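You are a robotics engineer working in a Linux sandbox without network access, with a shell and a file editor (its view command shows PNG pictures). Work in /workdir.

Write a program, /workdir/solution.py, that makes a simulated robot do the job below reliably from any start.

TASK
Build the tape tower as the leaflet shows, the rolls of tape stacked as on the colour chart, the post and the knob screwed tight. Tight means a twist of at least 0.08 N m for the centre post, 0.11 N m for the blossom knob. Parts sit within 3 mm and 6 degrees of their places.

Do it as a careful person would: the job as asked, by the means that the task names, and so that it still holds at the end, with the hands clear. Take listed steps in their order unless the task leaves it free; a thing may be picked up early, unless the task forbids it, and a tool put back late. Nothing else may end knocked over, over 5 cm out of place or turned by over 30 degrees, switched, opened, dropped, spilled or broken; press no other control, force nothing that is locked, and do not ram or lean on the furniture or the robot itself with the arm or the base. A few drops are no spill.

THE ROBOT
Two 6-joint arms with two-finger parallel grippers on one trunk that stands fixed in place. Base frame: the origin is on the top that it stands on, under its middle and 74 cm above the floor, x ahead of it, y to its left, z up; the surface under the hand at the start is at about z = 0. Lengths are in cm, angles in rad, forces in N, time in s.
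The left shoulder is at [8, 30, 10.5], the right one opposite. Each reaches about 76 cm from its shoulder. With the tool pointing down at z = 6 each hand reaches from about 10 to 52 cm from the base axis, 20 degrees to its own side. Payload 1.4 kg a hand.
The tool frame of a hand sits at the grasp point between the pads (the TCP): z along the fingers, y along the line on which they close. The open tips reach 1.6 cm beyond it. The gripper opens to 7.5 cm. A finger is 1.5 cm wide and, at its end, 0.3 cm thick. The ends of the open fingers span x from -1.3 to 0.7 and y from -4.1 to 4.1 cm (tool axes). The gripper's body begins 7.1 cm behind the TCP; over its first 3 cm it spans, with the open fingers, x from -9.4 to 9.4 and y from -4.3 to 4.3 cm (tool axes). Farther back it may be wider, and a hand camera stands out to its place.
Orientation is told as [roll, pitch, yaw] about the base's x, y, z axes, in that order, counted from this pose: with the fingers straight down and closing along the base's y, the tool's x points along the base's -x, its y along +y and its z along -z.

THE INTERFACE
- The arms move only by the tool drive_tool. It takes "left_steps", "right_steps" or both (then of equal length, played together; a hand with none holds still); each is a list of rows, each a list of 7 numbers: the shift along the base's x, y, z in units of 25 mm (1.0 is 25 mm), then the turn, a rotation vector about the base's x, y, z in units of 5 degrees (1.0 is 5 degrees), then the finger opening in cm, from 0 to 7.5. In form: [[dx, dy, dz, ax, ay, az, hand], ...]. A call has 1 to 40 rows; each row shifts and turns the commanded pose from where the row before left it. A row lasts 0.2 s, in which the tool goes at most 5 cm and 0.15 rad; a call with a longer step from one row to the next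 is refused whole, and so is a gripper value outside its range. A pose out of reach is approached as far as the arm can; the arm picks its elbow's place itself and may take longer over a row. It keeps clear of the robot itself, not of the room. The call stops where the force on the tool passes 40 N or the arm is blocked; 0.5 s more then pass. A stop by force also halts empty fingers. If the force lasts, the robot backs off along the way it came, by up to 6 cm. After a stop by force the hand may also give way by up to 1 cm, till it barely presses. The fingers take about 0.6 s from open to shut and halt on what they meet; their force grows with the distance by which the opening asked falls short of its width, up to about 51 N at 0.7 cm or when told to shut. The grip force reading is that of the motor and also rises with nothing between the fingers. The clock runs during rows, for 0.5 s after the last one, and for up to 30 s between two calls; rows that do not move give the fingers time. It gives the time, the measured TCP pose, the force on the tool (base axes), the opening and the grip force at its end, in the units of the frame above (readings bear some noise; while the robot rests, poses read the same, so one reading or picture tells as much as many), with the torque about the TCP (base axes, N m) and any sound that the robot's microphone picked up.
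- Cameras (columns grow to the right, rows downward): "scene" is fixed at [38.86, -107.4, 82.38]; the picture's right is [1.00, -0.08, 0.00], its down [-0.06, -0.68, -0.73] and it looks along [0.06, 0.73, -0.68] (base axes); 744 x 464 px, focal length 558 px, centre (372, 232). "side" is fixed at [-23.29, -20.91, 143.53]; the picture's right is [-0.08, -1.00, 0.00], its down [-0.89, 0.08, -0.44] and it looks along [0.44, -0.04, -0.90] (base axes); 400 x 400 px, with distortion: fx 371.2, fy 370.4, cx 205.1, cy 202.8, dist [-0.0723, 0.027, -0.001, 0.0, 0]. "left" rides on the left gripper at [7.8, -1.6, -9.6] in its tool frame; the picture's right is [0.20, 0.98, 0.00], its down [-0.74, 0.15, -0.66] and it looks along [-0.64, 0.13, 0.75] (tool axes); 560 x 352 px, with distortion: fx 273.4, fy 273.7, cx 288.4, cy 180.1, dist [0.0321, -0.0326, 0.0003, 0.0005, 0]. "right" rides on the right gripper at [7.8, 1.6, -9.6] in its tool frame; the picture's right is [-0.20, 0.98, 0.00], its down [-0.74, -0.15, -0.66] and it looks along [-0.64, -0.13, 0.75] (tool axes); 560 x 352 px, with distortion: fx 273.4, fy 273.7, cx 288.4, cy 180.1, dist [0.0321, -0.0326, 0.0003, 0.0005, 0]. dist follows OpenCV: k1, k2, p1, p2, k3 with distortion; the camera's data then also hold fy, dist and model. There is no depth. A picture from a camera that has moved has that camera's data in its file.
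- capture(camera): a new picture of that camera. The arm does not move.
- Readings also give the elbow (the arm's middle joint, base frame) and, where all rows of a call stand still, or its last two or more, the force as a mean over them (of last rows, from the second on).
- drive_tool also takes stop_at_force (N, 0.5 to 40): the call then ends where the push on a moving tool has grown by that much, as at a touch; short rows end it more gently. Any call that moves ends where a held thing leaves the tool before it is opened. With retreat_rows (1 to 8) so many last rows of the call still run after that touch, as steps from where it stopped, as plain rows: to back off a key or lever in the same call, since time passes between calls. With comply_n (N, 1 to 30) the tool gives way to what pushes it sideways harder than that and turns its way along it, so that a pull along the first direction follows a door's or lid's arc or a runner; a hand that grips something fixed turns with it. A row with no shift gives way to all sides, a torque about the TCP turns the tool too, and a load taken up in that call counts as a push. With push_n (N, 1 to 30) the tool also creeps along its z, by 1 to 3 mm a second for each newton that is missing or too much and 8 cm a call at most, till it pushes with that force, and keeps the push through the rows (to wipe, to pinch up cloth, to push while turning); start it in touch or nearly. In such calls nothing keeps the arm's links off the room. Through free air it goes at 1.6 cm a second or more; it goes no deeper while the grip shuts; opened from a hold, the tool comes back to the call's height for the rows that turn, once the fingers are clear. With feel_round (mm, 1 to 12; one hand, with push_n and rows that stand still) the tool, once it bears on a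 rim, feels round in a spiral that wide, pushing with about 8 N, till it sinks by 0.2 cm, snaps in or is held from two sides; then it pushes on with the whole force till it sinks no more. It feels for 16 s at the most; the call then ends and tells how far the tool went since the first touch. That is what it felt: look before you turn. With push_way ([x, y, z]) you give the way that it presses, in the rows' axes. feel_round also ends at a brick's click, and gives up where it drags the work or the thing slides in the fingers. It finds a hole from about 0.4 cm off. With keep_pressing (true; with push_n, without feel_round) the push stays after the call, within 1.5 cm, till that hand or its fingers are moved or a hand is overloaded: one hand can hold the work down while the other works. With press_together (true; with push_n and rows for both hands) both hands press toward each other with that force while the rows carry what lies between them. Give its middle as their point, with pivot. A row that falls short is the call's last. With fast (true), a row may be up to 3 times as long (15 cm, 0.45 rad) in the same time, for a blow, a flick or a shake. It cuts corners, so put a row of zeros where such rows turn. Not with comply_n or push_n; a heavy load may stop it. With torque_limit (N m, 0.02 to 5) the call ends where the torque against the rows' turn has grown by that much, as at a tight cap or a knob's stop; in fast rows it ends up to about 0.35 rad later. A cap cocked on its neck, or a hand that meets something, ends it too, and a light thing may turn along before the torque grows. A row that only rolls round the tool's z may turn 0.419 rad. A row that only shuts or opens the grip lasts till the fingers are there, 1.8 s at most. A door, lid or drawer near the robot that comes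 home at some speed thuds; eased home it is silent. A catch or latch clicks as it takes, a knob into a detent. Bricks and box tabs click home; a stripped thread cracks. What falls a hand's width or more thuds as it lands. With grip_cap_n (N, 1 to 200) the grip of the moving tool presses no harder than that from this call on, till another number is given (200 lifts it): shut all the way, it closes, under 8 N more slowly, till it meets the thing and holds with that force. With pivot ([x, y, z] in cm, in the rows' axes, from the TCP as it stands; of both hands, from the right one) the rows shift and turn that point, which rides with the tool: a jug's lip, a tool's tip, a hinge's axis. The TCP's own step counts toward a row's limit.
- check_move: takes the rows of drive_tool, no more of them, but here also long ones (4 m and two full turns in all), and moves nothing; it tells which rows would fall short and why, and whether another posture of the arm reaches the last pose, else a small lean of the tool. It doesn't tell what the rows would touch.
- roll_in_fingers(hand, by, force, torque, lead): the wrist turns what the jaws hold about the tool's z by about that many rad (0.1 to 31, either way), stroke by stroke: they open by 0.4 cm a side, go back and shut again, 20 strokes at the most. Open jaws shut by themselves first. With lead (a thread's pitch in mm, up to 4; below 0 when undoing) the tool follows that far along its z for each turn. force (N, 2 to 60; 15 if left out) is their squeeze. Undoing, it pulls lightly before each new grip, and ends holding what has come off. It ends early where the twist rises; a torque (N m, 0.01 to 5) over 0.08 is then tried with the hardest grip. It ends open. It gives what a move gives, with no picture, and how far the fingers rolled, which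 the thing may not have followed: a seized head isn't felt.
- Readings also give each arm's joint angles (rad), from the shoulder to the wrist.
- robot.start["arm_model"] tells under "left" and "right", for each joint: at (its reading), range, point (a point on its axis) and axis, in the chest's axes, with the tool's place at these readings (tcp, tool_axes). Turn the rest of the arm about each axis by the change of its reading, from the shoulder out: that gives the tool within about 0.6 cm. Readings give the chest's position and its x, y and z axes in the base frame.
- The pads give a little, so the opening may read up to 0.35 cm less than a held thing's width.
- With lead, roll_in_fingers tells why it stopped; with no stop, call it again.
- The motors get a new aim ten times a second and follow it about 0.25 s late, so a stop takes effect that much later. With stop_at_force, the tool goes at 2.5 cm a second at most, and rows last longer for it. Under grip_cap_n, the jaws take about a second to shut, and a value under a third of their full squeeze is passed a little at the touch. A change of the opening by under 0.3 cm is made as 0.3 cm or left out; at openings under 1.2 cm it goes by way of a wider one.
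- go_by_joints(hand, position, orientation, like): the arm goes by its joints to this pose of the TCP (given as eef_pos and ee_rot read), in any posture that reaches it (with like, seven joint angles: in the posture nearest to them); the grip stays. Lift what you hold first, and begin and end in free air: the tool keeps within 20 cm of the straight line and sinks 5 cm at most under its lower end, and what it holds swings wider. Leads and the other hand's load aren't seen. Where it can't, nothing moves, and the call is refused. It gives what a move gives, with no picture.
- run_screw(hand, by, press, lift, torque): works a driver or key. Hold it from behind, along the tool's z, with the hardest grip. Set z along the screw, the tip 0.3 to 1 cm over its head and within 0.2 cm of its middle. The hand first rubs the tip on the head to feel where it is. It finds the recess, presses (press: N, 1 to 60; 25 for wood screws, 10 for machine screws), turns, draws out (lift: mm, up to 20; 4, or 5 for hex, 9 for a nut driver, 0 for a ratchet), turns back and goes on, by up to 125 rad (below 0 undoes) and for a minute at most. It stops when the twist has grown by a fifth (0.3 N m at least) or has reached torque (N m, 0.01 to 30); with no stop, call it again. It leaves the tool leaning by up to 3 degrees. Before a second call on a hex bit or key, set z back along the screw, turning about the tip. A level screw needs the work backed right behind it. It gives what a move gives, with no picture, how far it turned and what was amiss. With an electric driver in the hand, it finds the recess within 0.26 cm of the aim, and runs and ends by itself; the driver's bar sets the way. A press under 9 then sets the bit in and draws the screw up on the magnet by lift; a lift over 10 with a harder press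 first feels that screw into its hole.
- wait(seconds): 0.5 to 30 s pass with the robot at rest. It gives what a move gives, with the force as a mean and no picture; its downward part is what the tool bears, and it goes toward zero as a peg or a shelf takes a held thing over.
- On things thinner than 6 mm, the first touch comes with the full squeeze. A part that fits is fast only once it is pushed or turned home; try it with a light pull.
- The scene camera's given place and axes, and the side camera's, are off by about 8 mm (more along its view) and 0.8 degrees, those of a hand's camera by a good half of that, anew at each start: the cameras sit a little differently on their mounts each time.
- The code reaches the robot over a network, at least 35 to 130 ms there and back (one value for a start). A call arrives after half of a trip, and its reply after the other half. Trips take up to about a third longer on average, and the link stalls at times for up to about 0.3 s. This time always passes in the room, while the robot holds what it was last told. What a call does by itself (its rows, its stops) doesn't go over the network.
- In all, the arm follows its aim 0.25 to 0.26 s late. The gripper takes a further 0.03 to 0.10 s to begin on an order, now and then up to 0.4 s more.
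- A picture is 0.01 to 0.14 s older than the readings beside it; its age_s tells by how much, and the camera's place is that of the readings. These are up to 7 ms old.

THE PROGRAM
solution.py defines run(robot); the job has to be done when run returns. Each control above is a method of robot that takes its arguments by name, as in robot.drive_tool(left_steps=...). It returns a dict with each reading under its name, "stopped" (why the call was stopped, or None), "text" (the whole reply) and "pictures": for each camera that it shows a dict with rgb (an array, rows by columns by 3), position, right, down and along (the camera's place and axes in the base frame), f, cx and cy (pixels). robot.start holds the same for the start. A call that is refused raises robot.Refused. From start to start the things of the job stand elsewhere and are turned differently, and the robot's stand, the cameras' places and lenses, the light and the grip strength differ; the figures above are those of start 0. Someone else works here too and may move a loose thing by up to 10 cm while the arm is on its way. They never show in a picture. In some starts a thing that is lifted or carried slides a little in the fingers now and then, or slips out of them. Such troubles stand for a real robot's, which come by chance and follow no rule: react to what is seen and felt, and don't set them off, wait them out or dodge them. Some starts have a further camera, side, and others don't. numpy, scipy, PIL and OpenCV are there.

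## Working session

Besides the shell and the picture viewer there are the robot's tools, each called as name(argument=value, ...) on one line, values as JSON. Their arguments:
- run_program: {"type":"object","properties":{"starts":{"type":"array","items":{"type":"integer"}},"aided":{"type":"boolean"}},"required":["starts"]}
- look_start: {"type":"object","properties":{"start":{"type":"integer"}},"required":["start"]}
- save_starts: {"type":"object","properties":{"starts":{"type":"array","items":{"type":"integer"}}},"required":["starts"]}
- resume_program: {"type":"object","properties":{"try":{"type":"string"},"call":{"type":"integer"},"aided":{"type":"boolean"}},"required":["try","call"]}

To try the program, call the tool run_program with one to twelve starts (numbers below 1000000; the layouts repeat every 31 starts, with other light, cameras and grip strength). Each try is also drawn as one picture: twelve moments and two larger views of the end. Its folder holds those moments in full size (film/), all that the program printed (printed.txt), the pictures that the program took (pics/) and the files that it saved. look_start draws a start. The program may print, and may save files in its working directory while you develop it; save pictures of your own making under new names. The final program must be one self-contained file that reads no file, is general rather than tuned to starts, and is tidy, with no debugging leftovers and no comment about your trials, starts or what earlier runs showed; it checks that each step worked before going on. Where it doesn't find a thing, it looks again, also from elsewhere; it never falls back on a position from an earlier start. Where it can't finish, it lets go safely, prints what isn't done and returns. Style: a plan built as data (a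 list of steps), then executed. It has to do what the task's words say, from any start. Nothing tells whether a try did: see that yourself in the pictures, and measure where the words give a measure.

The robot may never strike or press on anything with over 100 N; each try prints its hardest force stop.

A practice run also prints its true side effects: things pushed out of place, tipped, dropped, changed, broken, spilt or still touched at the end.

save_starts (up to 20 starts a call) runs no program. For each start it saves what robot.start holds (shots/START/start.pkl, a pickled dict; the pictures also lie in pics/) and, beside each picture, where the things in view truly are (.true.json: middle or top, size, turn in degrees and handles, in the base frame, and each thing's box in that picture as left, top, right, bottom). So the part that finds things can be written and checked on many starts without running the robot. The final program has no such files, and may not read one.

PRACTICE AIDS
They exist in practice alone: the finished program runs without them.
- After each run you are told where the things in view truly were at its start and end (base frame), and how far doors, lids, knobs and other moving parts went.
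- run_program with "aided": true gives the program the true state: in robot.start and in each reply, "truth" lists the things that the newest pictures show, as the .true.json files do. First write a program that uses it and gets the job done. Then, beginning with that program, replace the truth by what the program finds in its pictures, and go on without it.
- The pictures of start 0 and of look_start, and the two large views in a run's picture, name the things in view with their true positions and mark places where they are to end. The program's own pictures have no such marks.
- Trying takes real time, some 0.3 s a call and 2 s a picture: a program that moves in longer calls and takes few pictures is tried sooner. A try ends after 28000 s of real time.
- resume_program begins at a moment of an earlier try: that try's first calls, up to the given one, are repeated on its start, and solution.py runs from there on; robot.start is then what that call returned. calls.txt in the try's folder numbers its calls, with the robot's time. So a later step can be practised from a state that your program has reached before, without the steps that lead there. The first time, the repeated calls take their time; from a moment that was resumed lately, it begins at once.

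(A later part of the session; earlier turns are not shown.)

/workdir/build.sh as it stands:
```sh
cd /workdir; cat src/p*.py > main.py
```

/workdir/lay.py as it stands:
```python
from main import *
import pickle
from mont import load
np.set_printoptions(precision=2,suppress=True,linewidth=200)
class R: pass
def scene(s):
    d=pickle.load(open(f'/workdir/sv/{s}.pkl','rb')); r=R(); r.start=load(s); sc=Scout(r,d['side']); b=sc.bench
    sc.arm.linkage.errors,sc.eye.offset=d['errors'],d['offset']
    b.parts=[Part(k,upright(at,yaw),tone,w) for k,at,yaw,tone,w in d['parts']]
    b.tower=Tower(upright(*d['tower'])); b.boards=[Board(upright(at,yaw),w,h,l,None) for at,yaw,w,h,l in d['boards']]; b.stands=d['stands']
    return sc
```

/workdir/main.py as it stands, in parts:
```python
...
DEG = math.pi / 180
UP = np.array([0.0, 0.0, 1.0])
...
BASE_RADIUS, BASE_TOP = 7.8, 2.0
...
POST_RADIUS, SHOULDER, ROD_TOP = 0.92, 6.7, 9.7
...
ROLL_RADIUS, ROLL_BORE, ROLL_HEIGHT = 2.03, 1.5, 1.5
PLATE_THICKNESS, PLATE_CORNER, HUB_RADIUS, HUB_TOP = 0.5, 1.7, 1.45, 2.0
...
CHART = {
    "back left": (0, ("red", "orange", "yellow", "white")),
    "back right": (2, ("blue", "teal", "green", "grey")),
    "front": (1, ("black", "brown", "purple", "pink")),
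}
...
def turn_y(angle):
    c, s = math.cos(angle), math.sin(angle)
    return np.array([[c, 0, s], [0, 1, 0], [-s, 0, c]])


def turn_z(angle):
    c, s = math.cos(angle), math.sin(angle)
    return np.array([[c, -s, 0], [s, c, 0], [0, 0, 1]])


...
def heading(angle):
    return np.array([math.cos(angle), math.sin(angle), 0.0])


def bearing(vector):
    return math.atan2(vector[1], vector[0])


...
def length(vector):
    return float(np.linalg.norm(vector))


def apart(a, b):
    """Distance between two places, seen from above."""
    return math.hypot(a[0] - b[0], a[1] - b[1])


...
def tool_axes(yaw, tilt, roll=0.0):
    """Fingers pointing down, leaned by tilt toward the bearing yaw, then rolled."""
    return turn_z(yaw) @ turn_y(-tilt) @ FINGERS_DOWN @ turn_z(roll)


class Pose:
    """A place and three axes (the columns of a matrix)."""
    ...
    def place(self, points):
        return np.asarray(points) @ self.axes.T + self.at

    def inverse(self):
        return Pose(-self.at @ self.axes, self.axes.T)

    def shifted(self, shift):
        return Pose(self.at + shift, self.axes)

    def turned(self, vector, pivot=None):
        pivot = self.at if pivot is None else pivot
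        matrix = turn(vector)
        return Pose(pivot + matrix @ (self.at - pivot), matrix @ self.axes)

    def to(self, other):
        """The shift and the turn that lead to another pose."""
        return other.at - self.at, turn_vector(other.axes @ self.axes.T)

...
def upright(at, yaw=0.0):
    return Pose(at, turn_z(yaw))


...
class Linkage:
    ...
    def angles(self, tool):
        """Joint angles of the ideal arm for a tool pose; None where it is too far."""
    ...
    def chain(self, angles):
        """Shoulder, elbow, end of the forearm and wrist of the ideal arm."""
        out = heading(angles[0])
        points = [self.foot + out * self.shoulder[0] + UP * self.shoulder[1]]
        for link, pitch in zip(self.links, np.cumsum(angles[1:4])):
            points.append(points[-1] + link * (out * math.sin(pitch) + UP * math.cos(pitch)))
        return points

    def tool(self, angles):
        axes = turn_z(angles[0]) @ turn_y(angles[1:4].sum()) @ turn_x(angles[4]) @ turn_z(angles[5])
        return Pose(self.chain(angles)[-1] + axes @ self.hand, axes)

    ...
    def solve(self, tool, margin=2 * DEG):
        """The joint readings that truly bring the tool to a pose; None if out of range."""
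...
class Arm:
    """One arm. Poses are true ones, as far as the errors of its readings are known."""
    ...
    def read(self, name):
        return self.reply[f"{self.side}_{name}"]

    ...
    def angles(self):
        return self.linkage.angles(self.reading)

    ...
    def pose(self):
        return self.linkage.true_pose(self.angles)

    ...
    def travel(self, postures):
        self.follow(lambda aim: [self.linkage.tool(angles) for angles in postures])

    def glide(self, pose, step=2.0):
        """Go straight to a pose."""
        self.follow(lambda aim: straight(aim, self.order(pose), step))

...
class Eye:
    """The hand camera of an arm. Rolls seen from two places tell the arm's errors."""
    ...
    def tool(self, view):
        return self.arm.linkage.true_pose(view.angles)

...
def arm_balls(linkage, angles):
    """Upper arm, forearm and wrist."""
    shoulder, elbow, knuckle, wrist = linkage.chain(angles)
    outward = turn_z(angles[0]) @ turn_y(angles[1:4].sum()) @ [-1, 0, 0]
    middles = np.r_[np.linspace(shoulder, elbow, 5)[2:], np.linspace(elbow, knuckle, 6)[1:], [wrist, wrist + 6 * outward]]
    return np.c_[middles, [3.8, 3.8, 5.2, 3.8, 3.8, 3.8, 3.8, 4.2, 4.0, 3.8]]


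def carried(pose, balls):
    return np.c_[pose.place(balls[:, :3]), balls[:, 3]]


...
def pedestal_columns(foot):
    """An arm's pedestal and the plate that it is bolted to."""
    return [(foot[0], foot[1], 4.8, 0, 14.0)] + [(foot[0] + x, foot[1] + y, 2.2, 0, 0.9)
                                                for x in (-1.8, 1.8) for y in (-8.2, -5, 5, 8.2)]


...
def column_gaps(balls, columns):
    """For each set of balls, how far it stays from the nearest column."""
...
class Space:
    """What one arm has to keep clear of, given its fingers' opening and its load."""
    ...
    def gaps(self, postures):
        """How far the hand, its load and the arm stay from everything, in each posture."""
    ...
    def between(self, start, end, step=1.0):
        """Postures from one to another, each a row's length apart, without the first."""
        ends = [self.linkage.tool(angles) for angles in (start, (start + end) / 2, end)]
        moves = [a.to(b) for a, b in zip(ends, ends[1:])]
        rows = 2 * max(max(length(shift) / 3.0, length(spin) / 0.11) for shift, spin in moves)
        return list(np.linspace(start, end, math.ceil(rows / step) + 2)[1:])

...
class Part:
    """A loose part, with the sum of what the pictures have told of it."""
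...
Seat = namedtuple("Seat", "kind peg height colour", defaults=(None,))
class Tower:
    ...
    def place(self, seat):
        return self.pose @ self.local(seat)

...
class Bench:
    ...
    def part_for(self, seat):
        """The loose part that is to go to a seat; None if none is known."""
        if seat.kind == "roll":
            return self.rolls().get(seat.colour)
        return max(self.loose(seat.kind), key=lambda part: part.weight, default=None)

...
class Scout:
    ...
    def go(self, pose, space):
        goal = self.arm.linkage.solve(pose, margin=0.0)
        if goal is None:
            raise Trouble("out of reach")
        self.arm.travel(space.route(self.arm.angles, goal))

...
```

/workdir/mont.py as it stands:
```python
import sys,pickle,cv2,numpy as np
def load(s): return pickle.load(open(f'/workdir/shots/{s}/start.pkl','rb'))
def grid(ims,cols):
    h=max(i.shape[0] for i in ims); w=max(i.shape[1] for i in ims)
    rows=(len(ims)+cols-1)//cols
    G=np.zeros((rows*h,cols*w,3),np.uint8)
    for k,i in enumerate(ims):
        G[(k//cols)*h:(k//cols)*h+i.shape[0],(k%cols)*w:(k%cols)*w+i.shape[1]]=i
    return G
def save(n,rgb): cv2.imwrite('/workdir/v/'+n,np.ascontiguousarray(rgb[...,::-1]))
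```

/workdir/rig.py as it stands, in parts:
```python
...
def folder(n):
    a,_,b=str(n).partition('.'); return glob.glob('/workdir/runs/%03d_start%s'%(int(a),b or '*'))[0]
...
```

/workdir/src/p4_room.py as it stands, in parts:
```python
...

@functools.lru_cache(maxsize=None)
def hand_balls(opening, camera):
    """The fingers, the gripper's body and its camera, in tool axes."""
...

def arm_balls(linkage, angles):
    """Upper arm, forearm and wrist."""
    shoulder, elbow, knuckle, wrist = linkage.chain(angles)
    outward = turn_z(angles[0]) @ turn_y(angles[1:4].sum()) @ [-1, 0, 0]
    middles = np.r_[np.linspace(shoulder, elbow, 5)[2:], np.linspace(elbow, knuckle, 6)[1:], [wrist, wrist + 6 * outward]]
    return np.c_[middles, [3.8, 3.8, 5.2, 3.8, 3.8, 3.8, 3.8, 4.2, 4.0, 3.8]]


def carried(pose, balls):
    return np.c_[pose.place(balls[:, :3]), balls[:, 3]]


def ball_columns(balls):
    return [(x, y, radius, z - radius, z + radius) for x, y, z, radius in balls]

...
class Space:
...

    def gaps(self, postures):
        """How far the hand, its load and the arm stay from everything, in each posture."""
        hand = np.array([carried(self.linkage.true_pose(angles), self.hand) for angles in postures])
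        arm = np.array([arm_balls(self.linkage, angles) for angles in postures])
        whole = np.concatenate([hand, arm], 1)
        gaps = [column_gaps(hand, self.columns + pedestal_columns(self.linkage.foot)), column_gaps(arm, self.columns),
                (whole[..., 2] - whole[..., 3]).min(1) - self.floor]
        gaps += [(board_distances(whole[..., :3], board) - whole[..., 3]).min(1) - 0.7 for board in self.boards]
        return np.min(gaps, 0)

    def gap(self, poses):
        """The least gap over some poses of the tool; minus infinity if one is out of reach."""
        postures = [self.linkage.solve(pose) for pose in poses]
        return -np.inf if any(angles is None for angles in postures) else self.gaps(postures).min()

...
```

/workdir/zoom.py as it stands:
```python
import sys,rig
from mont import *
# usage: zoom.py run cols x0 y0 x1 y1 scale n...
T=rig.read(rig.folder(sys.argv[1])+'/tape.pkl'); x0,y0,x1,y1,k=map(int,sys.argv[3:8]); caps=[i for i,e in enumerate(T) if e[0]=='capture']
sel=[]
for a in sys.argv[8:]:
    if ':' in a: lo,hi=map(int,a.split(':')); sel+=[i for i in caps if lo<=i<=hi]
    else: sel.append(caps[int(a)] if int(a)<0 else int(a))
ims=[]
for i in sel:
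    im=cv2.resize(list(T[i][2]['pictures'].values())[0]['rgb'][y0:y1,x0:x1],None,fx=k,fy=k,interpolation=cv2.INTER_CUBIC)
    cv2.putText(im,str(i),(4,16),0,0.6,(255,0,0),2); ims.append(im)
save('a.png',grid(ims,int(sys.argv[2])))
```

```bash
cd /workdir && export OMP_NUM_THREADS=1; cat > t15.py <<'E'
from lay import *
import re
sc=scene(13); K=sc.arm.linkage; K.errors*=0
o=pickle.load(open('runs/024_start13/cm.pkl','rb')); sp=Space(sc.eye,[],[],floor=-50)
good=[];bad=[]
for qs,t in o:
    m=re.search(r'short: row (\d+)',t)
    if m:
        n=int(m.group(1)); good+=list(qs[1:n])
        if 'meet' in t: bad.append(qs[n])
        else: print(t[:200])
    else: good+=list(qs[1:])
def feat(q):
    T=K.tool(q); F=upright(K.foot,q[0]).inverse(); cam=F.place(T.place(sc.eye.given.at))
    H=carried(T,sp.hand); ped=pedestal_columns(K.foot)[:1]
    A=arm_balls(K,q)
    up=np.linspace(*K.chain(q)[:2],12)
    du=(np.linalg.norm(H[:,None,:3]-up,axis=2)-H[:,3:]).min()
    return np.r_[cam,column_gaps(H[None,-1:],ped)[0],column_gaps(H[None,:-5],ped)[0],column_gaps(A[None,-3:],ped)[0],du,q[1:]/DEG]
np.set_printoptions(precision=1)
B=np.array([feat(q) for q in bad]); G=np.array([feat(q) for q in good[::2]])
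print('cam xyz | gap cam, hand, wrist, upper')
for b in B[np.argsort(B[:,2])][::2]: print(b[:7])
g=G[:,3:6].min(1); print('good'); 
for b in G[np.argsort(g)[:24:2]]: print(b[:7])
pickle.dump((good,bad),open('/tmp/gb.pkl','wb'))
E
python3 t15.py
```

```text
cam xyz | gap cam, hand, wrist, upper
[7.7 5.3 5.8 2.3 3.9 3.9 6.7]
[12.5 -9.2  9.   9.   1.8  9.   4.7]
[ 8.6  0.5 10.9  1.3  9.   9.   4.2]
[ 5.8  4.4 11.2  0.1  5.8  9.   3.6]
[ 6.7  3.5 11.6  0.3  7.3  9.   3.6]
[ 7.7  1.1 12.2  0.4  9.   9.   3.6]
[ 9.6 10.9 12.3  9.   1.6  9.   4.5]
[ 7.6 -1.7 12.7  0.4  9.   9.   3.9]
[ 7.6  2.1 13.1  0.5  9.   9.   4.1]
[ 6.2 -7.7 13.3  3.   0.8  9.   4. ]
[ 7.5 -1.6 13.4  0.6  9.   9.   3.8]
[ 6.6 -3.  13.7  0.   9.   9.   4.2]
[ 6.7 -1.9 14.  -0.3  8.1  9.   4. ]
[ 6.4 -9.3 14.1  4.5  1.7  9.   4.5]
[ 6.6  0.7 14.4 -0.4  9.   9.   3.6]
[  7.4 -12.   14.5   7.2   1.7   9.    4.7]
[ 6.4 -1.4 14.7 -0.3  8.4  9.   3.8]
[ 5.5 -8.6 15.4  3.6  1.8  9.   4.6]
[ 6.4 -0.2 15.7  0.4  8.8  9.   3.7]
[ 10.4 -12.8  15.9   9.    1.5   9.    4.3]
[ 4.8  4.1 16.   0.7  4.8  9.   3.8]
[ 4.  -7.1 16.1  2.   1.7  8.6  4.5]
[ 4.2 -3.8 16.7  1.1  4.2  9.   3.6]
[ 5.3 -9.2 16.9  4.6  1.3  9.   4.2]
[ 4.4  1.7 17.4  1.7  6.8  9.   3.1]
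[  5.6 -11.   17.6   6.3   1.3   7.    4.5]
[ 8.8 13.2 17.7  9.   1.5  6.5  4.5]
[ 5.1 -9.8 18.   5.5  1.2  9.   4.5]
[ 1.3 -6.4 19.   3.6  0.5  9.   4.4]
[ 3.9 -8.3 19.6  5.4  0.8  9.   4.7]
[ 9.1 12.  20.4  9.   0.5  9.   4.5]
good
[ 1.9  5.1 14.  -1.4  2.1  9.   3.9]
[ 2.2  5.  14.9 -0.8  3.   9.   4.3]
[ 3.9  3.7 15.2 -0.5  5.8  9.   3.7]
[ 6.5  1.1 15.1 -0.2  9.   9.   4.3]
[ 7.3 -1.2 13.5  0.1  9.   9.   4. ]
[ 7.  -1.8 14.6  0.2  9.   9.   4.5]
[ 7.2 -2.1 13.7  0.3  8.8  9.   4.3]
[ 3.3 -7.7 18.3  3.8  0.4  9.   4.4]
[ 5.2  9.9 20.2  7.1  0.4  9.   4.1]
[ 4.7 -4.3 15.7  0.4  4.8  9.   4.7]
[ 8.4  8.4 16.7  5.7  0.5  9.   5. ]
[13.  11.7 19.2  9.   0.5  9.   4.5]
```

```bash
cd /workdir && export OMP_NUM_THREADS=1; cat > t16.py <<'E'
from lay import *
sc=scene(13); K=sc.arm.linkage; K.errors*=0
good,bad=pickle.load(open('/tmp/gb.pkl','rb')); sp=Space(sc.eye,[],[],floor=-50)
def feat(q):
    T=K.tool(q); H=carried(T,sp.hand); sh,el=K.chain(q)[:2]
    up=np.linspace(sh,el,12); D=np.linalg.norm(H[:,None,:3]-up,axis=2)-H[:,3:]
    low=column_gaps(H[None],[(*K.foot[:2],0,0,8)])[0]
    return D[:-1].min(),D[-1].min(),low,D.min(0).argmin()
B=np.array([feat(q) for q in bad]); G=np.array([feat(q) for q in good])
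np.set_printoptions(precision=1)
print(B[np.argsort(-B[:,:2].min(1))[:8]])
q=K.solve(Pose(K.foot+[19,0,4.6],tool_axes(0,15*DEG))); print(feat(q))
ok=lambda F:(F[:,0]>4.8)&(F[:,1]>4.6)&(F[:,2]>7.3)
print(ok(B).sum(),(~ok(G)).sum(),len(G))
for r in (9,9.7,10.5,12,14,16):
    rows=[]
    for spin in range(0,121,15):
        ts=[]
        for tilt in range(-40,41,10):
            qs=[K.solve(Pose(K.foot+[r,0,2+h],tool_axes(spin*DEG,tilt*DEG)).shifted(-h*math.sin(tilt*DEG)*heading(spin*DEG))) for h in (0,3,7.5)]
            if all(q is not None for q in qs) and ok(np.array([feat(q) for q in qs])).all() and sp.gaps(qs).min()>.3: ts.append(tilt)
        if ts: rows.append(f'{spin}:{ts[0]}..{ts[-1]}')
    print(r,*rows)
E
python3 t16.py
```

```text
[[ 6.9  6.7  7.1  0. ]
 [ 7.8  6.6  7.3  0. ]
 [ 5.1  7.3  6.4  0. ]
 [ 4.7 12.1  6.6  0. ]
 [ 4.7 11.8  6.5  0. ]
 [ 4.7  8.8  7.   0. ]
 [ 4.6 11.   6.8  0. ]
 [ 4.6  8.1  7.   0. ]]
(np.float64(8.485696932993351), np.float64(4.794051738624434), np.float64(9.0), np.int64(0))
0 175 6067
9
9.7
10.5
12 45:-30..-30 60:-30..-10 75:-30..-30
14 0:-20..-20 15:-20..-20 30:-20..-20 45:-30..0 60:-30..10 75:-30..30 90:-40..20
16 0:-20..-10 15:-20..-10 30:-20..0 45:-20..30 60:-30..40 75:-30..30 90:-40..20 105:-40..10 120:-40..0
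```

```bash
cd /workdir && cat > xc.py <<'E'
import sys; sys.path.insert(0,'/workdir')
from main import *
import rig,pickle
def run(robot):
    side='right'; arm=Arm(robot,side); K=arm.linkage; rng=np.random.default_rng(0)
    home=Pose(K.foot+30*heading(0)+UP*16,tool_axes(0,10*DEG))
    arm.glide(Pose([*arm.pose.at[:2],16],tool_axes(bearing(arm.pose.at-K.foot),8*DEG)))
    sp=Space(Eye(arm),[],[]); arm.travel(sp.between(arm.angles,K.solve(home)))
    q0=K.angles(arm.aim); out=[]
    for r,spin,tilt in itertools.product((9.3,10.3,11.3),range(-90,91,15),range(-45,11,5)):
        p=Pose(K.foot+r*heading(0)+UP*1.1,tool_axes(spin*DEG,tilt*DEG)); p=p.shifted(-0.9*p.axes[:,2]); q=K.solve(p,0); q1=K.solve(p.shifted([8,0,2]),0)
        if q is None or q1 is None: out.append(((r,spin,tilt),None,'ik')); continue
        qs=np.r_[np.linspace(q0,q1,10),[K.solve(p.shifted(np.array([8,0,2])*k),0) if K.solve(p.shifted(np.array([8,0,2])*k),0) is not None else q for k in (.7,.5,.4,.3,.2,.15,.1,.05,0)]]
        P=[K.tool(a) for a in qs]; rows=[[*(s/2.5),*(w/(5*DEG)),7.5] for s,w in (a.to(b) for a,b in zip(P,P[1:]))]
        try: t=robot.check_move(right_steps=np.array(rows).tolist())['text']
        except robot.Refused as e: t='REFUSED '+str(e)
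        out.append(((r,spin,tilt),qs,t))
    pickle.dump(out,open('cm.pkl','wb'))
E
```

```text
(no output)
```

run_program(starts=[13])

```text
start 13: the program ran to its end; ended at 34 s after 467 calls; force stops 0; side effects: none; picture: runs/025_start13/film.png
truly, at the start (base frame, cm): wooden spindle middle [54.6, -25.4, 3.8], turned -140.0 degrees; wooden spindle middle [58.5, -13.0, 3.8], turned -71.0 degrees; wooden spindle middle [39.9, -4.8, 3.8], turned 70.0 degrees; red tape roll middle [28.0, -15.5, 0.8], turned -92.0 degrees; orange tape roll middle [52.0, -37.2, 0.8], turned 137.0 degrees; yellow tape roll middle [25.5, -30.1, 0.8], turned -87.0 degrees; white tape roll middle [53.2, -8.3, 0.8], turned 108.0 degrees; blue tape roll middle [33.1, -43.6, 0.8], turned 55.0 degrees; teal tape roll middle [36.6, -9.9, 0.8], turned -119.0 degrees; green tape roll middle [73.3, -47.5, 0.8], turned -39.0 degrees; grey tape roll middle [18.5, -11.0, 0.8], turned 84.0 degrees; black tape roll middle [29.6, 8.4, 0.8], turned -7.0 degrees; brown tape roll middle [47.4, -52.5, 0.8], turned 86.0 degrees; purple tape roll middle [17.3, -21.6, 0.8], turned 38.0 degrees; pink tape roll middle [55.9, -47.7, 0.8], turned 153.0 degrees; pink top plate middle [65.9, -30.4, 1.0], turned 133.0 degrees
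truly, at the end (base frame, cm): wooden spindle middle [54.6, -25.4, 3.8], turned -140.0 degrees; wooden spindle middle [58.5, -13.0, 3.8], turned -71.0 degrees; wooden spindle middle [39.9, -4.8, 3.8], turned 70.0 degrees; red tape roll middle [28.0, -15.5, 0.8], turned -92.0 degrees; orange tape roll middle [52.0, -37.2, 0.8], turned 137.0 degrees; yellow tape roll middle [25.5, -30.1, 0.8], turned -87.0 degrees; white tape roll middle [53.2, -8.3, 0.8], turned 108.0 degrees; blue tape roll middle [33.1, -43.6, 0.8], turned 55.0 degrees; teal tape roll middle [36.6, -9.9, 0.8], turned -119.0 degrees; green tape roll middle [73.3, -47.5, 0.8], turned -39.0 degrees; grey tape roll middle [18.5, -11.0, 0.8], turned 84.0 degrees; black tape roll middle [29.6, 8.4, 0.8], turned -7.0 degrees; brown tape roll middle [47.4, -52.5, 0.8], turned 86.0 degrees; purple tape roll middle [17.3, -21.6, 0.8], turned 38.0 degrees; pink tape roll middle [55.9, -47.7, 0.8], turned 153.0 degrees; pink top plate middle [65.9, -30.4, 1.0], turned 133.0 degrees
```

```bash
cd /workdir && export OMP_NUM_THREADS=1; cat > t17.py <<'E'
from lay import *
import re
o=pickle.load(open('runs/025_start13/cm.pkl','rb'))
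D={k:('.' if t=='ik' else 'O' if 'every' in t else 'R' if 'REF' in t else 'x' if 'meet' in t else '?') for k,q,t in o}
print('rows tilt, cols spin -90..90')
for tilt in range(-45,11,5): print('%4d'%tilt,*[''.join(D[(r,s,tilt)] for s in range(-90,91,15)) for r in (9.3,10.3,11.3)],sep='   ')
E
python3 t17.py; python3 zoom.py 21.13 1 0 0 10 10 1 3 >/dev/null 2>&1; python3 - <<'E'
from mont import *
ims=[]
for s in (16,17):
    d=load(s); im=d['pictures']['scene']['rgb']; 
    P=d['pictures']['scene']; y=-30 if s==16 else 30
    v=np.array([9,y,6])-P['position']; u=(int(P['cx']+P['f']*v@P['right']/(v@P['along'])),int(P['cy']+P['f']*v@P['down']/(v@P['along'])))
    w=80 if s==16 else 50
    ims.append(cv2.resize(im[u[1]-w:u[1]+w,u[0]-w:u[0]+w],(480,480),interpolation=cv2.INTER_CUBIC))
save('a.png',grid(ims,2))
E
```

```text
rows tilt, cols spin -90..90
 -45   xOOOOOOOOOOxx   xOOOOOOOOOOOx   OOOOO...OOOOO
 -40   xOOOOOOOOOxxx   xOOOOOOOOOOOx   OOOOOOOOOOOOO
 -35   xOOOOOOOOxxOx   xOOOOOOOOOOOx   OOOOOOOOOOOOO
 -30   xOOOOOxxxxxOx   xOOOOOOOOxOOx   OOOOOOOOOOOOO
 -25   xxOOOOxxxxxxx   xOOOOOxxxxOOx   xOOOOOOOOOOOx
 -20   xxOOOxxxxxxxx   xxOOOOxxxxOxx   xOOOOOxxxxOOx
 -15   xxOOOxxxxxxxx   xxOOOxxxxxOxx   xOOOOOxxxxOOx
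 -10   xxxOOxxxxxxxx   xxOOOxxxxxxxx   xxOOOxxxxxOxx
  -5   xxxOOxxxxxxxx   xxxOOxxxxxxxx   xxOOOxxxxxOxx
   0   xxxxxxxxxxxxx   xxxOOxxxxxxxx   xxxOOxxxxxxxx
   5   xxxxxxxxxxxxx   xxxxxxxxxxxxx   xxxOOxxxxxxxx
  10   xxxxxxxxxxxxx   xxxxxxxxxxxxx   xxxOxxxxxxxxx
```

View /workdir/v/a.png

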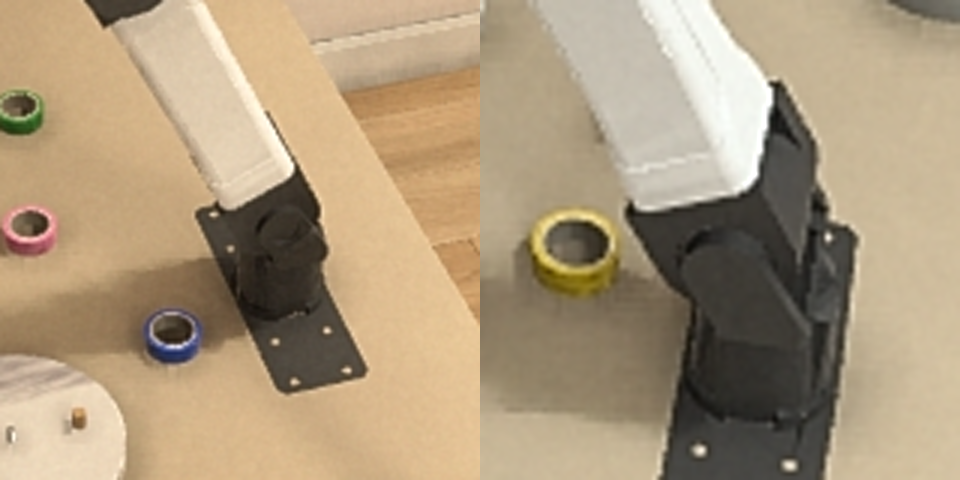

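```bash
cd /workdir && export OMP_NUM_THREADS=1; cat > t18.py <<'E'
from lay import *
import re
sc=scene(13); K=sc.arm.linkage; K.errors*=0
good,bad=pickle.load(open('/tmp/gb.pkl','rb')); sp=Space(sc.eye,[],[],floor=-50)
fin=[]
for k,qs,t in pickle.load(open('runs/025_start13/cm.pkl','rb')):
    if qs is None: continue
    m=re.search(r'short: row (\d+)',t)
    if m: n=int(m.group(1)); good+=list(qs[9:n]); bad.append(qs[n])
    else: good+=list(qs[9:]); fin.append((k,qs[-1]))
H=sp.hand; n=len(H)
groups={'fing':(H[:,3]==0),'rail':H[:,3]==1.1,'body':H[:,3]==1.6,'motor':H[:,3]==4,'rod':H[:,3]==1.0,'cam':H[:,3]==2.2}
def feat(q):
    T=K.tool(q); B=carried(T,H); sh,el=K.chain(q)[:2]
    up=np.linspace(sh,el,20); D=(np.linalg.norm(B[:,None,:3]-up,axis=2)-B[:,3:]).min(1)
    L=np.linalg.norm(B[:,None,:3]-(K.foot+UP*np.linspace(0,7,8)[:,None]),axis=2).min(1)-B[:,3]
    return [D[g].min() for g in groups.values()]+[L[g].min() for g in groups.values()]
B=np.array([feat(q) for q in bad]); G=np.array([feat(q) for q in good]); F=np.array([feat(q) for k,q in fin])
np.set_printoptions(precision=1)
print(list(groups)); th=G.min(0); print('good min',th); print('unexplained',(B>th).all(1).sum(),len(B))
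while (B>th).all(1).any():
    rest=B[(B>th).all(1)]; best=max(((((rest[:,j]<=v).sum())/(1+((G>th).all(1)&(G[:,j]<=v)).sum()),j,v) for j in range(12) for v in rest[:,j]))
    th[best[1]]=best[2]+0.01
print('th',th,'good lost',(~(G>th).all(1)).sum(),len(G),'fin kept',[(r,sum(k[0]==r and (f>th).all() for (k,q),f in zip(fin,F)),sum(k[0]==r for k,q in fin)) for r in (9.3,10.3,11.3)])
for name,t in (('a',[0,4.7,4.7,0,0,4.8]+[0,5,5,0,0,7.4]),('b',[4.8]*6+[4.8]*5+[7.4]),('c',[4.8]*12)):
    t=np.array(t); print(name,(B>t).all(1).sum(),[(r,sum(k[0]==r and (f>t).all() for (k,q),f in zip(fin,F))) for r in (9.3,10.3,11.3)])
print(B[(B>4.8).all(1)][:12])
E
python3 t18.py
```

```text
['fing', 'rail', 'body', 'motor', 'rod', 'cam']
good min [ 4.   5.4  5.3  7.4  4.9  2.9  5.2  7.6  8.2 10.6  7.8  5.8]
unexplained 305 326
th [ 5.   5.4  5.6  7.4  4.9  4.4  5.7  7.6  8.2 11.3  9.5  6.5] good lost 417 9408 fin kept [(9.3, np.int64(18), 48), (10.3, np.int64(51), 66), (11.3, np.int64(73), 87)]
a 166 [(9.3, np.int64(26)), (10.3, np.int64(38)), (11.3, np.int64(73))]
b 56 [(9.3, np.int64(26)), (10.3, np.int64(38)), (11.3, np.int64(73))]
c 58 [(9.3, np.int64(26)), (10.3, np.int64(38)), (11.3, np.int64(73))]
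[[ 9.4  8.5  7.3  8.1  6.9  6.7 10.4 10.3  9.8 11.5  8.4  7.1]
 [ 5.1  5.6  5.6  8.   7.3  7.3  6.5  7.9  8.6 11.2 10.1  9.1]
 [13.  11.8 10.6 10.5  7.8  6.6 14.3 13.7 13.  14.   9.5  7.3]
 [ 5.5  7.   7.5 10.1  8.9  7.8  5.3  8.   9.2 11.6 12.2 12.1]
 [ 5.   6.5  7.   9.4  8.9  8.1  5.1  7.7  8.8 11.2 11.9 12. ]
 [ 4.9  6.6  6.9  8.8 10.5 12.2  6.4  8.8  9.7 11.6 13.4 14.6]
 [ 4.8  5.8  6.2  8.7  8.   7.7  6.1  8.   9.  11.6 11.  10.1]
 [ 4.8  5.9  6.3  8.8  8.5  8.4  6.3  8.3  9.2 11.8 11.4 10.6]
 [ 4.9  6.2  6.5  8.9  8.9  9.   6.6  8.6  9.5 12.1 11.8 11.1]
 [ 5.1  5.1  5.2  7.6  6.1  5.9  6.3  7.3  8.2 10.7  9.   7.9]
 [ 5.1  5.2  5.3  7.6  6.4  6.4  6.5  7.5  8.3 10.9  9.2  8.1]
 [ 4.9  5.   4.9  7.3  6.4  6.6  6.3  7.3  8.  10.6  9.2  8.2]]
```

```bash
cd /workdir && python3 - <<'E'
p='src/p4_room.py'; s=open(p).read()
s=s.replace('''def arm_balls(linkage, angles):
    """Upper arm, forearm and wrist."""
    shoulder, elbow, knuckle, wrist = linkage.chain(angles)
    outward = turn_z(angles[0]) @ turn_y(angles[1:4].sum()) @ [-1, 0, 0]
    middles = np.r_[np.linspace(shoulder, elbow, 5)[2:], np.linspace(elbow, knuckle, 6)[1:], [wrist, wrist + 6 * outward]]
    return np.c_[middles, [3.8, 3.8, 5.2, 3.8, 3.8, 3.8, 3.8, 4.2, 4.0, 3.8]]
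''','''def arm_balls(linkage, angles):
    """Upper arm (the first three), forearm and wrist."""
    shoulder, elbow, knuckle, wrist = linkage.chain(angles)
    outward = turn_z(angles[0]) @ turn_y(angles[1:4].sum()) @ [-1, 0, 0]
    upper, fore = np.outer([0, 0.6, 1], elbow - shoulder) + shoulder, np.outer(FIFTHS, knuckle - elbow) + elbow
    return np.c_[np.r_[upper, fore, [wrist, wrist + 6 * outward]], [3.8, 3.8, 5.2, 3.8, 3.8, 3.8, 3.8, 4.2, 4.0, 3.8]]


def line_gaps(balls, start, end):
    """For each set of balls, how far it stays from its own stretch of a line."""
    along, offsets = (end - start)[..., None, :], balls[..., :3] - start[..., None, :]
    share = np.clip((offsets * along).sum(-1) / (along ** 2).sum(-1), 0, 1)
    return (np.linalg.norm(offsets - share[..., None] * along, axis=-1) - balls[..., 3]).min(-1)
''')
s=s.replace('''@functools.lru_cache(maxsize=None)
def hand_balls''','''FIFTHS = np.linspace(0.2, 1, 5)


@functools.lru_cache(maxsize=None)
def hand_balls''')
s=s.replace('''        gaps = [column_gaps(hand, self.columns + pedestal_columns(self.linkage.foot)), column_gaps(arm, self.columns),
                (whole[..., 2] - whole[..., 3]).min(1) - self.floor]
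''','''        foot = self.linkage.foot
        itself = np.minimum(line_gaps(hand, arm[:, 0, :3], arm[:, 2, :3]) - 5.0, line_gaps(hand, foot, foot + 7 * UP) - 5.7)
        gaps = [column_gaps(hand, self.columns + pedestal_columns(foot)[1:]), column_gaps(arm, self.columns),
                3 * itself, (whole[..., 2] - whole[..., 3]).min(1) - self.floor]
''')
open(p,'w').write(s)
E
cat > src/p7_plan.py <<'E'


# ---------------------------------------------------------- choosing a grip

# How a kind of part is gripped: at which height, how far beyond the TCP, its width
# there, with what force, and how far the fingers may lean when it is set in place.
Grip = namedtuple("Grip", "height depth width force lean")
GRIPS = {
    "post": Grip(5.2, 0.0, 1.9, 22, 26 * DEG),
    "spindle": Grip(5.3, 0.0, 2.6, 22, 31 * DEG),
    "roll": Grip(1.1, 0.9, 4.0, 14, 36 * DEG),
    "plate": Grip(1.4, 0.9, 2.9, 28, 36 * DEG),
    "knob": Grip(1.2, 0.9, 3.25, 22, 21 * DEG),
}
SCREWS = ("post", "knob")
WIDE, LOOSE = 2.6, 1.1  # by how much the fingers open beyond a part to take it, and to let it go
HOVER = 7.5
LEAST_GAP = 0.25

# Where a part is to be set down: its pose there, and the heights above that at
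# which it may bump into something on the way, the highest first.
Goal = namedtuple("Goal", "pose ledges")
# How it gets there: its pose with the yaw chosen, and from how high it is let go.
Placing = namedtuple("Placing", "pose drop")


def grip_pose(part, yaw, tilt):
    grip, axes = GRIPS[part.kind], tool_axes(yaw, tilt)
    return Pose(part.pose.place(UP * grip.height) - grip.depth * axes[:, 2], axes)


def facing(tool):
    """The yaw and the tilt of a tool whose fingers close along a level line."""
    yaw = bearing(tool.axes[:, 1]) - 90 * DEG
    return yaw, math.atan2(tool.axes[:, 2] @ heading(yaw), -tool.axes[2, 2])


def backed(tool, rise):
    """The tool raised, and drawn back the more, the more it leans."""
    return tool.shifted(rise * (UP - tool.axes[:, 2] * [1, 1, 0]))


def cheapest(candidates, surcharge):
    """The best of some (cost, choice) pairs, and its cost; the surcharge is only worked out where it can matter."""
    best, least = None, np.inf
    for cost, choice in sorted(candidates, key=lambda candidate: candidate[0]):
        if cost >= least:
            break
        cost += surcharge(choice)
        if cost < least:
            best, least = choice, cost
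    return best, least


def gap_cost(gap, wanted):
    return np.inf if gap < LEAST_GAP else 2 * max(0.0, 1 - gap / wanted) ** 2


class Planner:
    """Chooses how to hold a part so that it can be both taken and set down."""

    def __init__(self, bench):
        self.bench, self.linkage = bench, bench.eye.arm.linkage

    def strain(self, tool):
        """How awkward a pose of the tool is; infinite if it is out of reach."""
        angles = self.linkage.solve(tool, margin=4 * DEG)
        if angles is None:
            return np.inf
        spare = np.minimum(angles - self.linkage.limits[:, 0], self.linkage.limits[:, 1] - angles).min()
        return (0.25 * angles[5] ** 2 + 0.3 * angles[4] ** 2 + ((facing(tool)[1] - 10 * DEG) / (30 * DEG)) ** 2 / 2
                + max(0, 1 - angles[2] / (35 * DEG)) ** 2 + max(0, 1 - spare / (12 * DEG)) ** 2)

    def grasp(self, part, goal, shunned=()):
        """The tool's pose for taking a part to a goal, unlike those shunned; None if there is none."""
        space = self.bench.space(part, opening=GRIPS[part.kind].width + WIDE)
        radial, placings = bearing(part.pose.at - self.linkage.foot), {}

        def surcharge(tool):
            way = [backed(tool, rise) for rise in (0, 1.2, 2.5, 5, HOVER)]
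            cost = gap_cost(space.gap(way[:1]), LEAST_GAP) + gap_cost(space.gap(way, floor=False), 1.4)
            if goal is None or cost == np.inf:
                return cost
            hold = tool.inverse() @ part.pose
            key = tuple((hold.axes if part.kind == "plate" else hold.axes[:, 2]).round(2).ravel())
            if key not in placings:
                placings[key] = self.placing(part, hold, goal)[1]
            return cost + placings[key]

        tools = [grip_pose(part, radial + spin * DEG, tilt * DEG) for spin in range(-120, 121, 15) for tilt in range(-35, 46, 5)]
        return cheapest([(self.strain(tool) + 3 * sum(length(tool.to(other)[1]) < 22 * DEG for other in shunned), tool)
                         for tool in tools], surcharge)[0]

    def placing(self, part, hold, goal, slack=0.0):
        """How to set a held part down, and what that costs."""
        grip, tool = GRIPS[part.kind], hold.inverse()
        yaw, tilt = facing(tool)
        if goal.ledges and abs(tilt) > grip.lean + slack:
            return None, np.inf
        space = self.bench.space(part, opening=grip.width + LOOSE)
        top = max(goal.ledges, default=0.0) + 3
        drops = np.arange(0, top - 2.9, 0.5) if part.kind == "roll" else [0.0]
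        if part.kind == "plate" and goal.ledges:
            yaws = goal.pose.yaw + np.arange(3) * 120 * DEG
        else:
            yaws = bearing(goal.pose.at - self.linkage.foot) - yaw + np.arange(-120, 121, 15) * DEG

        def surcharge(placing):
            way = [placing.pose.shifted(UP * rise) @ tool for rise in np.linspace(placing.drop, top, 6)]
            if part.kind in SCREWS and goal.ledges:
                way += [placing.pose.turned(-UP * spin * DEG) @ tool for spin in (30, 60, 90)]
            return gap_cost(space.gap(way), 0.8) + self.strain(way[5]) / 2

        poses = [upright(goal.pose.at, yaw) for yaw in yaws]
        return cheapest([(strain / 2 + 0.6 * drop, Placing(pose, drop))
                         for pose in poses for strain in [self.strain(pose @ tool)] for drop in drops], surcharge)

    def arc(self, seat):
        """Poses of the tool, 8 degrees apart, for the longest clockwise stroke on a screw."""
        part = Part(seat.kind, self.bench.tower.place(seat))
        space = self.bench.space(seat, opening=GRIPS[seat.kind].width + 1.6)
        radial, arcs = bearing(part.pose.at - self.linkage.foot), []
        for tilt in np.arange(0, 26, 5) * DEG:
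            tools = [grip_pose(part, radial + spin * DEG, tilt) for spin in range(104, -105, -8)]
            free = [self.strain(tool) < np.inf and space.gap([tool], floor=False) > 0.9 for tool in tools]
            arcs += [[tool for tool, _ in run] for ok, run in itertools.groupby(zip(tools, free), lambda pair: pair[1]) if ok]
        return min(arcs, key=lambda arc: 2 * np.mean([self.strain(tool) for tool in arc]) - len(arc), default=[])
E
python3 - <<'E'
p='/workdir/src/p4_room.py'; s=open(p).read()
s=s.replace('''    def gaps(self, postures):''','''    def gaps(self, postures, floor=True):''')
s=s.replace('''                3 * itself, (whole[..., 2] - whole[..., 3]).min(1) - self.floor]
''','''                3 * itself]
        gaps += [(whole[..., 2] - whole[..., 3]).min(1) - self.floor] * floor
''')
s=s.replace('''    def gap(self, poses):''','''    def gap(self, poses, floor=True):''').replace("else self.gaps(postures).min()","else self.gaps(postures, floor).min()")
open(p,'w').write(s)
E
cat > src/p9_job.py <<'E'


def seats():
    floor, ceiling = BASE_TOP, BASE_TOP + SHOULDER
    yield Seat("post", None, floor)
    for peg, _ in CHART.values():
        yield Seat("spindle", peg, floor)
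    for peg, colours in CHART.values():
        for level, colour in enumerate(colours):
            yield Seat("roll", peg, floor + level * ROLL_HEIGHT, colour)
    yield Seat("plate", None, ceiling)
    yield Seat("knob", None, ceiling + HUB_TOP)
E
sh build.sh; export OMP_NUM_THREADS=1 OPENBLAS_NUM_THREADS=1; cat > t19.py <<'E'
from lay import *
import sys,time
LED={'post':[3.2],'spindle':[3.35],'roll':[9.5],'plate':[11.7],'knob':[11.75]}
for s in map(int,sys.argv[1:]):
    sc=scene(s); b=sc.bench; P=Planner(b); out=[]; t=time.time()
    for seat in seats():
        part=b.part_for(seat); pose=b.tower.place(seat); goal=Goal(pose,[h-seat.height for h in LED[seat.kind]])
        g=P.grasp(part,goal); name=(seat.colour or seat.kind)[:3]; r=apart(part.pose.at,sc.foot)
        if g is None:
            g=P.grasp(part,None)
            out.append('%s@%.0f:%s'%(name,r,'DRAG' if g is None else 'stage'))
            if all(P.placing(part,grip_pose(part,y,t*DEG).inverse()@part.pose,goal)[0] is None for t in (0,10,20) for y in (0,.7,1.4)): out.append('NOSEAT')
        else:
            pl,c=P.placing(part,g.inverse()@part.pose,goal); y,tl=facing(g)
            if pl.drop>0.6 or c>2: out.append('%s t%.0f d%.1f c%.1f'%(name,tl/DEG,pl.drop,c))
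        b.parts.remove(part); b.tower.filled.append(seat)
        if seat.kind in SCREWS: a=P.arc(seat); out.append('arc%d/%.0f'%(8*len(a)-8,facing(a[0])[1]/DEG) if a else 'NOARC')
    print(s,'b%.0f'%apart(b.tower.pose.at,sc.foot),' | '.join(out),'%.0fs'%(time.time()-t),flush=True)
E
(python3 t19.py $(seq 0 15) > /tmp/a.txt & python3 t19.py $(seq 16 30) > /tmp/b.txt; wait); cat /tmp/a.txt /tmp/b.txt
```

```text
0 b36 arc208/5 | blu t30 d3.0 c2.1 | pla@65:stage | arc208/5 5s
1 b36 arc208/5 | pla@64:stage | arc208/5 6s
2 b35 arc208/5 | pin@65:DRAG | pla@64:stage | arc208/5 6s
3 b33 arc208/5 | kno@57:stage | arc208/5 5s
4 b36 arc208/5 | kno@64:stage | arc208/10 6s
16 b25 arc208/5 | arc208/5 5s
17 b21 arc208/5 | yel@9:DRAG | arc208/5 7s
18 b35 arc208/5 | spi@65:DRAG | red t25 d2.0 c1.5 | yel@76:DRAG | gre@61:DRAG | arc208/5 5s
19 b28 arc208/5 | arc208/5 6s
20 b36 arc208/5 | pla@67:DRAG | arc208/10 5s
21 b24 arc208/5 | pin@27:DRAG | arc208/5 6s
22 b36 arc208/5 | pla@63:stage | arc208/5 6s
23 b33 arc208/5 | kno@60:stage | arc208/5 7s
24 b31 arc208/5 | gre@24:DRAG | arc208/5 6s
25 b36 arc208/5 | blu t25 d2.0 c1.5 | gre@65:stage | arc208/10 6s
26 b26 arc208/5 | arc208/5 8s
27 b37 arc208/5 | red@64:stage | bla@66:stage | pur@70:DRAG | arc208/5 7s
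28 b36 arc208/5 | blu@69:DRAG | arc208/10 5s
29 b34 arc208/5 | red@31:DRAG | pla@69:DRAG | arc208/5 5s
30 b36 arc208/5 | ora@67:DRAG | arc208/5 6sTraceback (most recent call last):
  File "/workdir/t19.py", line 8, in <module>
    g=P.grasp(part,goal); name=(seat.colour or seat.kind)[:3]; r=apart(part.pose.at,sc.foot)
  File "/workdir/main.py", line 1493, in grasp
    space = self.bench.space(part, opening=GRIPS[part.kind].width + WIDE)
                                                 ^^^^^^^^^
AttributeError: 'NoneType' object has no attribute 'kind'
```

```bash
cd /workdir && python3 - <<'E'
import rig,cv2,numpy as np
from mont import *
ims=[]
for r,sel in (('22.21',None),('22.24',None)):
    T=rig.read(rig.folder(r)+'/tape.pkl')
    best=[]
    for e in T:
        if e[0]=='capture':
            P=list(e[2]['pictures'].values())[0]; v=np.array([4,3,3])-P['position']; best.append((v@P['along']/np.linalg.norm(v),P['rgb']))
    best.sort(key=lambda b:-b[0]); ims.append(best[0][1])
    P=T[0][2]['pictures']['scene']; v=np.array([2,0,8])-P['position']; u=(int(P['cx']+P['f']*v@P['right']/(v@P['along'])),int(P['cy']+P['f']*v@P['down']/(v@P['along'])))
    ims.append(cv2.resize(P['rgb'][u[1]-55:u[1]+55,max(0,u[0]-87):u[0]+88],(560,352),interpolation=cv2.INTER_CUBIC))
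save('a.png',grid(ims,2))
E
```

```text
(no output)
```

View /workdir/v/a.png

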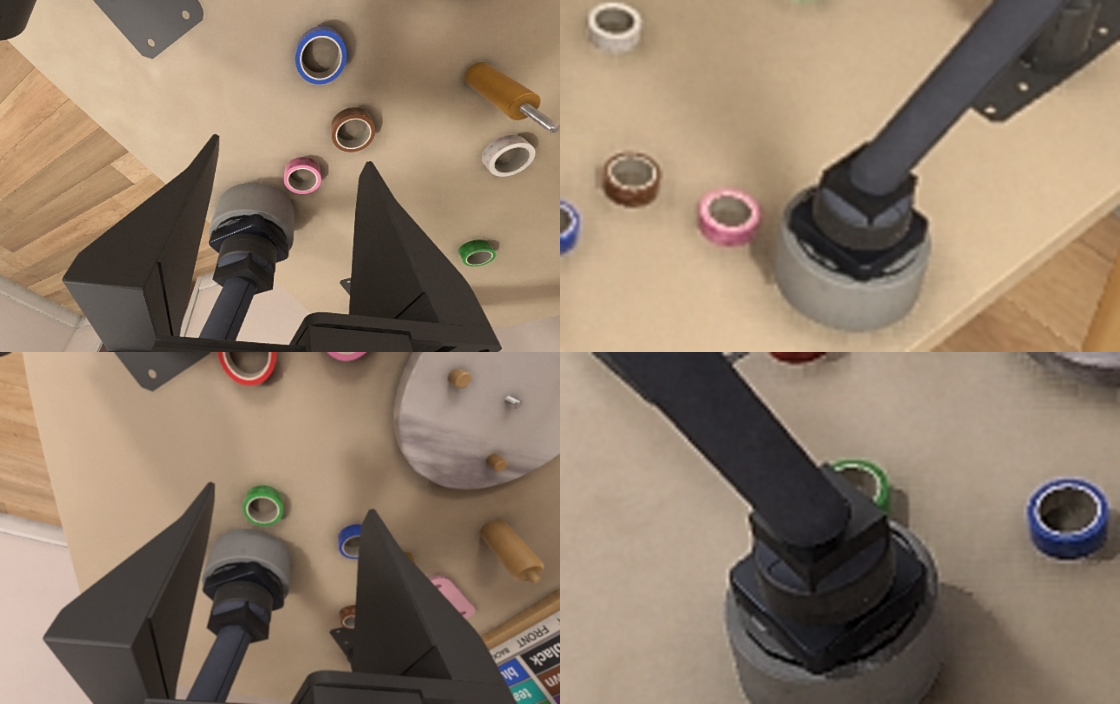

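```bash
cd /workdir && cat > xc.py <<'E'
import sys; sys.path.insert(0,'/workdir')
from main import *
import rig,pickle
def run(robot):
    side='right'; arm=Arm(robot,side); K=arm.linkage; rng=np.random.default_rng(0)
    home=Pose([22,-10,16],tool_axes(50*DEG,10*DEG))
    arm.glide(Pose([*arm.pose.at[:2],16],tool_axes(bearing(arm.pose.at-K.foot),8*DEG)))
    sp=Space(Eye(arm),[],[]); arm.travel(sp.between(arm.angles,K.solve(home)))
    q0=K.angles(arm.aim); out=[]
    while len(out)<400:
        b=rng.uniform(-100,60)*DEG; at=rng.uniform(7,11)*heading(b)+UP*rng.choice([2,2,2,5.3,9]); az=bearing(at-K.foot)
        p=Pose(at,tool_axes(az+rng.uniform(-120,120)*DEG,rng.uniform(-30,40)*DEG))
        way=[K.solve(p.shifted((heading(max(b,-60*DEG))*8+UP*3)*k),0) for k in (1,.8,.65,.55,.45,.4,.35,.3,.25,.2,.15,.1,.05,0)]
        if any(q is None for q in way): continue
        qs=np.r_[np.linspace(q0,way[0],8),way[1:]]
        P=[K.tool(a) for a in qs]; rows=[[*(s/2.5),*(w/(5*DEG)),6.6] for s,w in (a.to(b) for a,b in zip(P,P[1:]))]
        try: t=robot.check_move(right_steps=np.array(rows).tolist())['text']
        except robot.Refused as e: t='REFUSED '+str(e)
        out.append((qs,t))
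    pickle.dump(out,open('cm.pkl','wb'))
E
```

```text
(no output)
```

run_program(starts=[13])

```text
start 13: the program ran to its end; ended at 31 s after 402 calls; force stops 0; side effects: none; picture: runs/026_start13/film.png
truly, at the start (base frame, cm): wooden spindle middle [54.6, -25.4, 3.8], turned -140.0 degrees; wooden spindle middle [58.5, -13.0, 3.8], turned -71.0 degrees; wooden spindle middle [39.9, -4.8, 3.8], turned 70.0 degrees; red tape roll middle [28.0, -15.5, 0.8], turned -92.0 degrees; orange tape roll middle [52.0, -37.2, 0.8], turned 137.0 degrees; yellow tape roll middle [25.5, -30.1, 0.8], turned -87.0 degrees; white tape roll middle [53.2, -8.3, 0.8], turned 108.0 degrees; blue tape roll middle [33.1, -43.6, 0.8], turned 55.0 degrees; teal tape roll middle [36.6, -9.9, 0.8], turned -119.0 degrees; green tape roll middle [73.3, -47.5, 0.8], turned -39.0 degrees; grey tape roll middle [18.5, -11.0, 0.8], turned 84.0 degrees; black tape roll middle [29.6, 8.4, 0.8], turned -7.0 degrees; brown tape roll middle [47.4, -52.5, 0.8], turned 86.0 degrees; purple tape roll middle [17.3, -21.6, 0.8], turned 38.0 degrees; pink tape roll middle [55.9, -47.7, 0.8], turned 153.0 degrees; pink top plate middle [65.9, -30.4, 1.0], turned 133.0 degrees
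truly, at the end (base frame, cm): wooden spindle middle [54.6, -25.4, 3.8], turned -140.0 degrees; wooden spindle middle [58.5, -13.0, 3.8], turned -71.0 degrees; wooden spindle middle [39.9, -4.8, 3.8], turned 70.0 degrees; red tape roll middle [28.0, -15.5, 0.8], turned -92.0 degrees; orange tape roll middle [52.0, -37.2, 0.8], turned 137.0 degrees; yellow tape roll middle [25.5, -30.1, 0.8], turned -87.0 degrees; white tape roll middle [53.2, -8.3, 0.8], turned 108.0 degrees; blue tape roll middle [33.1, -43.6, 0.8], turned 55.0 degrees; teal tape roll middle [36.6, -9.9, 0.8], turned -119.0 degrees; green tape roll middle [73.3, -47.5, 0.8], turned -39.0 degrees; grey tape roll middle [18.5, -11.0, 0.8], turned 84.0 degrees; black tape roll middle [29.6, 8.4, 0.8], turned -7.0 degrees; brown tape roll middle [47.4, -52.5, 0.8], turned 86.0 degrees; purple tape roll middle [17.3, -21.6, 0.8], turned 38.0 degrees; pink tape roll middle [55.9, -47.7, 0.8], turned 153.0 degrees; pink top plate middle [65.9, -30.4, 1.0], turned 133.0 degrees
```

```bash
cd /workdir && export OMP_NUM_THREADS=1; cat > t20.py <<'E'
from lay import *
import re
sc=scene(13); K=sc.arm.linkage; K.errors*=0
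good=[];bad=[]
for qs,t in pickle.load(open('runs/026_start13/cm.pkl','rb')):
    m=re.search(r'short: row (\d+)',t)
    if m:
        n=int(m.group(1)); good+=list(qs[7:n])
        if 'meet' in t: bad.append(qs[n])
    elif 'every' in t: good+=list(qs[7:])
sp=Space(sc.eye,[],[],floor=-50); H=sp.hand
def feat(q):
    B=carried(K.tool(q),H); B=np.r_[B,arm_balls(K,q)[3:]]
    return [column_gaps(B[None],[c])[0] for c in ((0,0,5,0,4),(0,0,4.4,4,5.4),(0,0,3,5,11.5))]+[line_gaps(B,np.array([0,0,10.]),np.array([-18,0,50.]))-1.8, sp.gaps([q])[0]]
B=np.array([feat(q) for q in bad]); G=np.array([feat(q) for q in good]); print(len(B),len(G))
np.set_printoptions(precision=1)
for j in range(4):
    print(j,'good',np.percentile(G[G[:,:4].argmin(1)==j,j],[0,1,5]) if (G[:,:4].argmin(1)==j).any() else None,'bad',(B[:,:4].argmin(1)==j).sum(),np.percentile(B[B[:,:4].argmin(1)==j,j],[0,50,90,100]) if (B[:,:4].argmin(1)==j).any() else None)
E
python3 t20.py
```

```text
279 3105
0 good [0.1 0.5 0.7] bad 55 [-0.3  0.4  9.   9. ]
1 good [-1.4 -0.3  0.5] bad 32 [-1.5  0.3  4.9  8.1]
2 good [-1.9 -1.  -0.3] bad 134 [-2.5 -0.3  5.   8.8]
3 good [-0.8 -0.5  0.2] bad 58 [-3.3  0.1  3.1  8.9]
```

```bash
cd /workdir && export OMP_NUM_THREADS=1; cat >> t20.py <<'E'
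B=B[B[:,4]>0.25]; print('not own',len(B))
for j in range(4):
    m=B[:,:4].argmin(1)==j
    if m.any(): print(j,m.sum(),np.percentile(B[m,j],[0,50,75,90,97,100]))
E
python3 t20.py | tail -5
```

```text
not own 257
0 42 [-0.3  0.3  1.2  7.1  7.9  9. ]
1 32 [-1.5  0.3  0.4  4.9  7.6  8.1]
2 128 [-2.5 -0.3  0.4  1.5  6.9  8. ]
3 55 [-3.3  0.1  1.1  3.   6.2  8.9]
```

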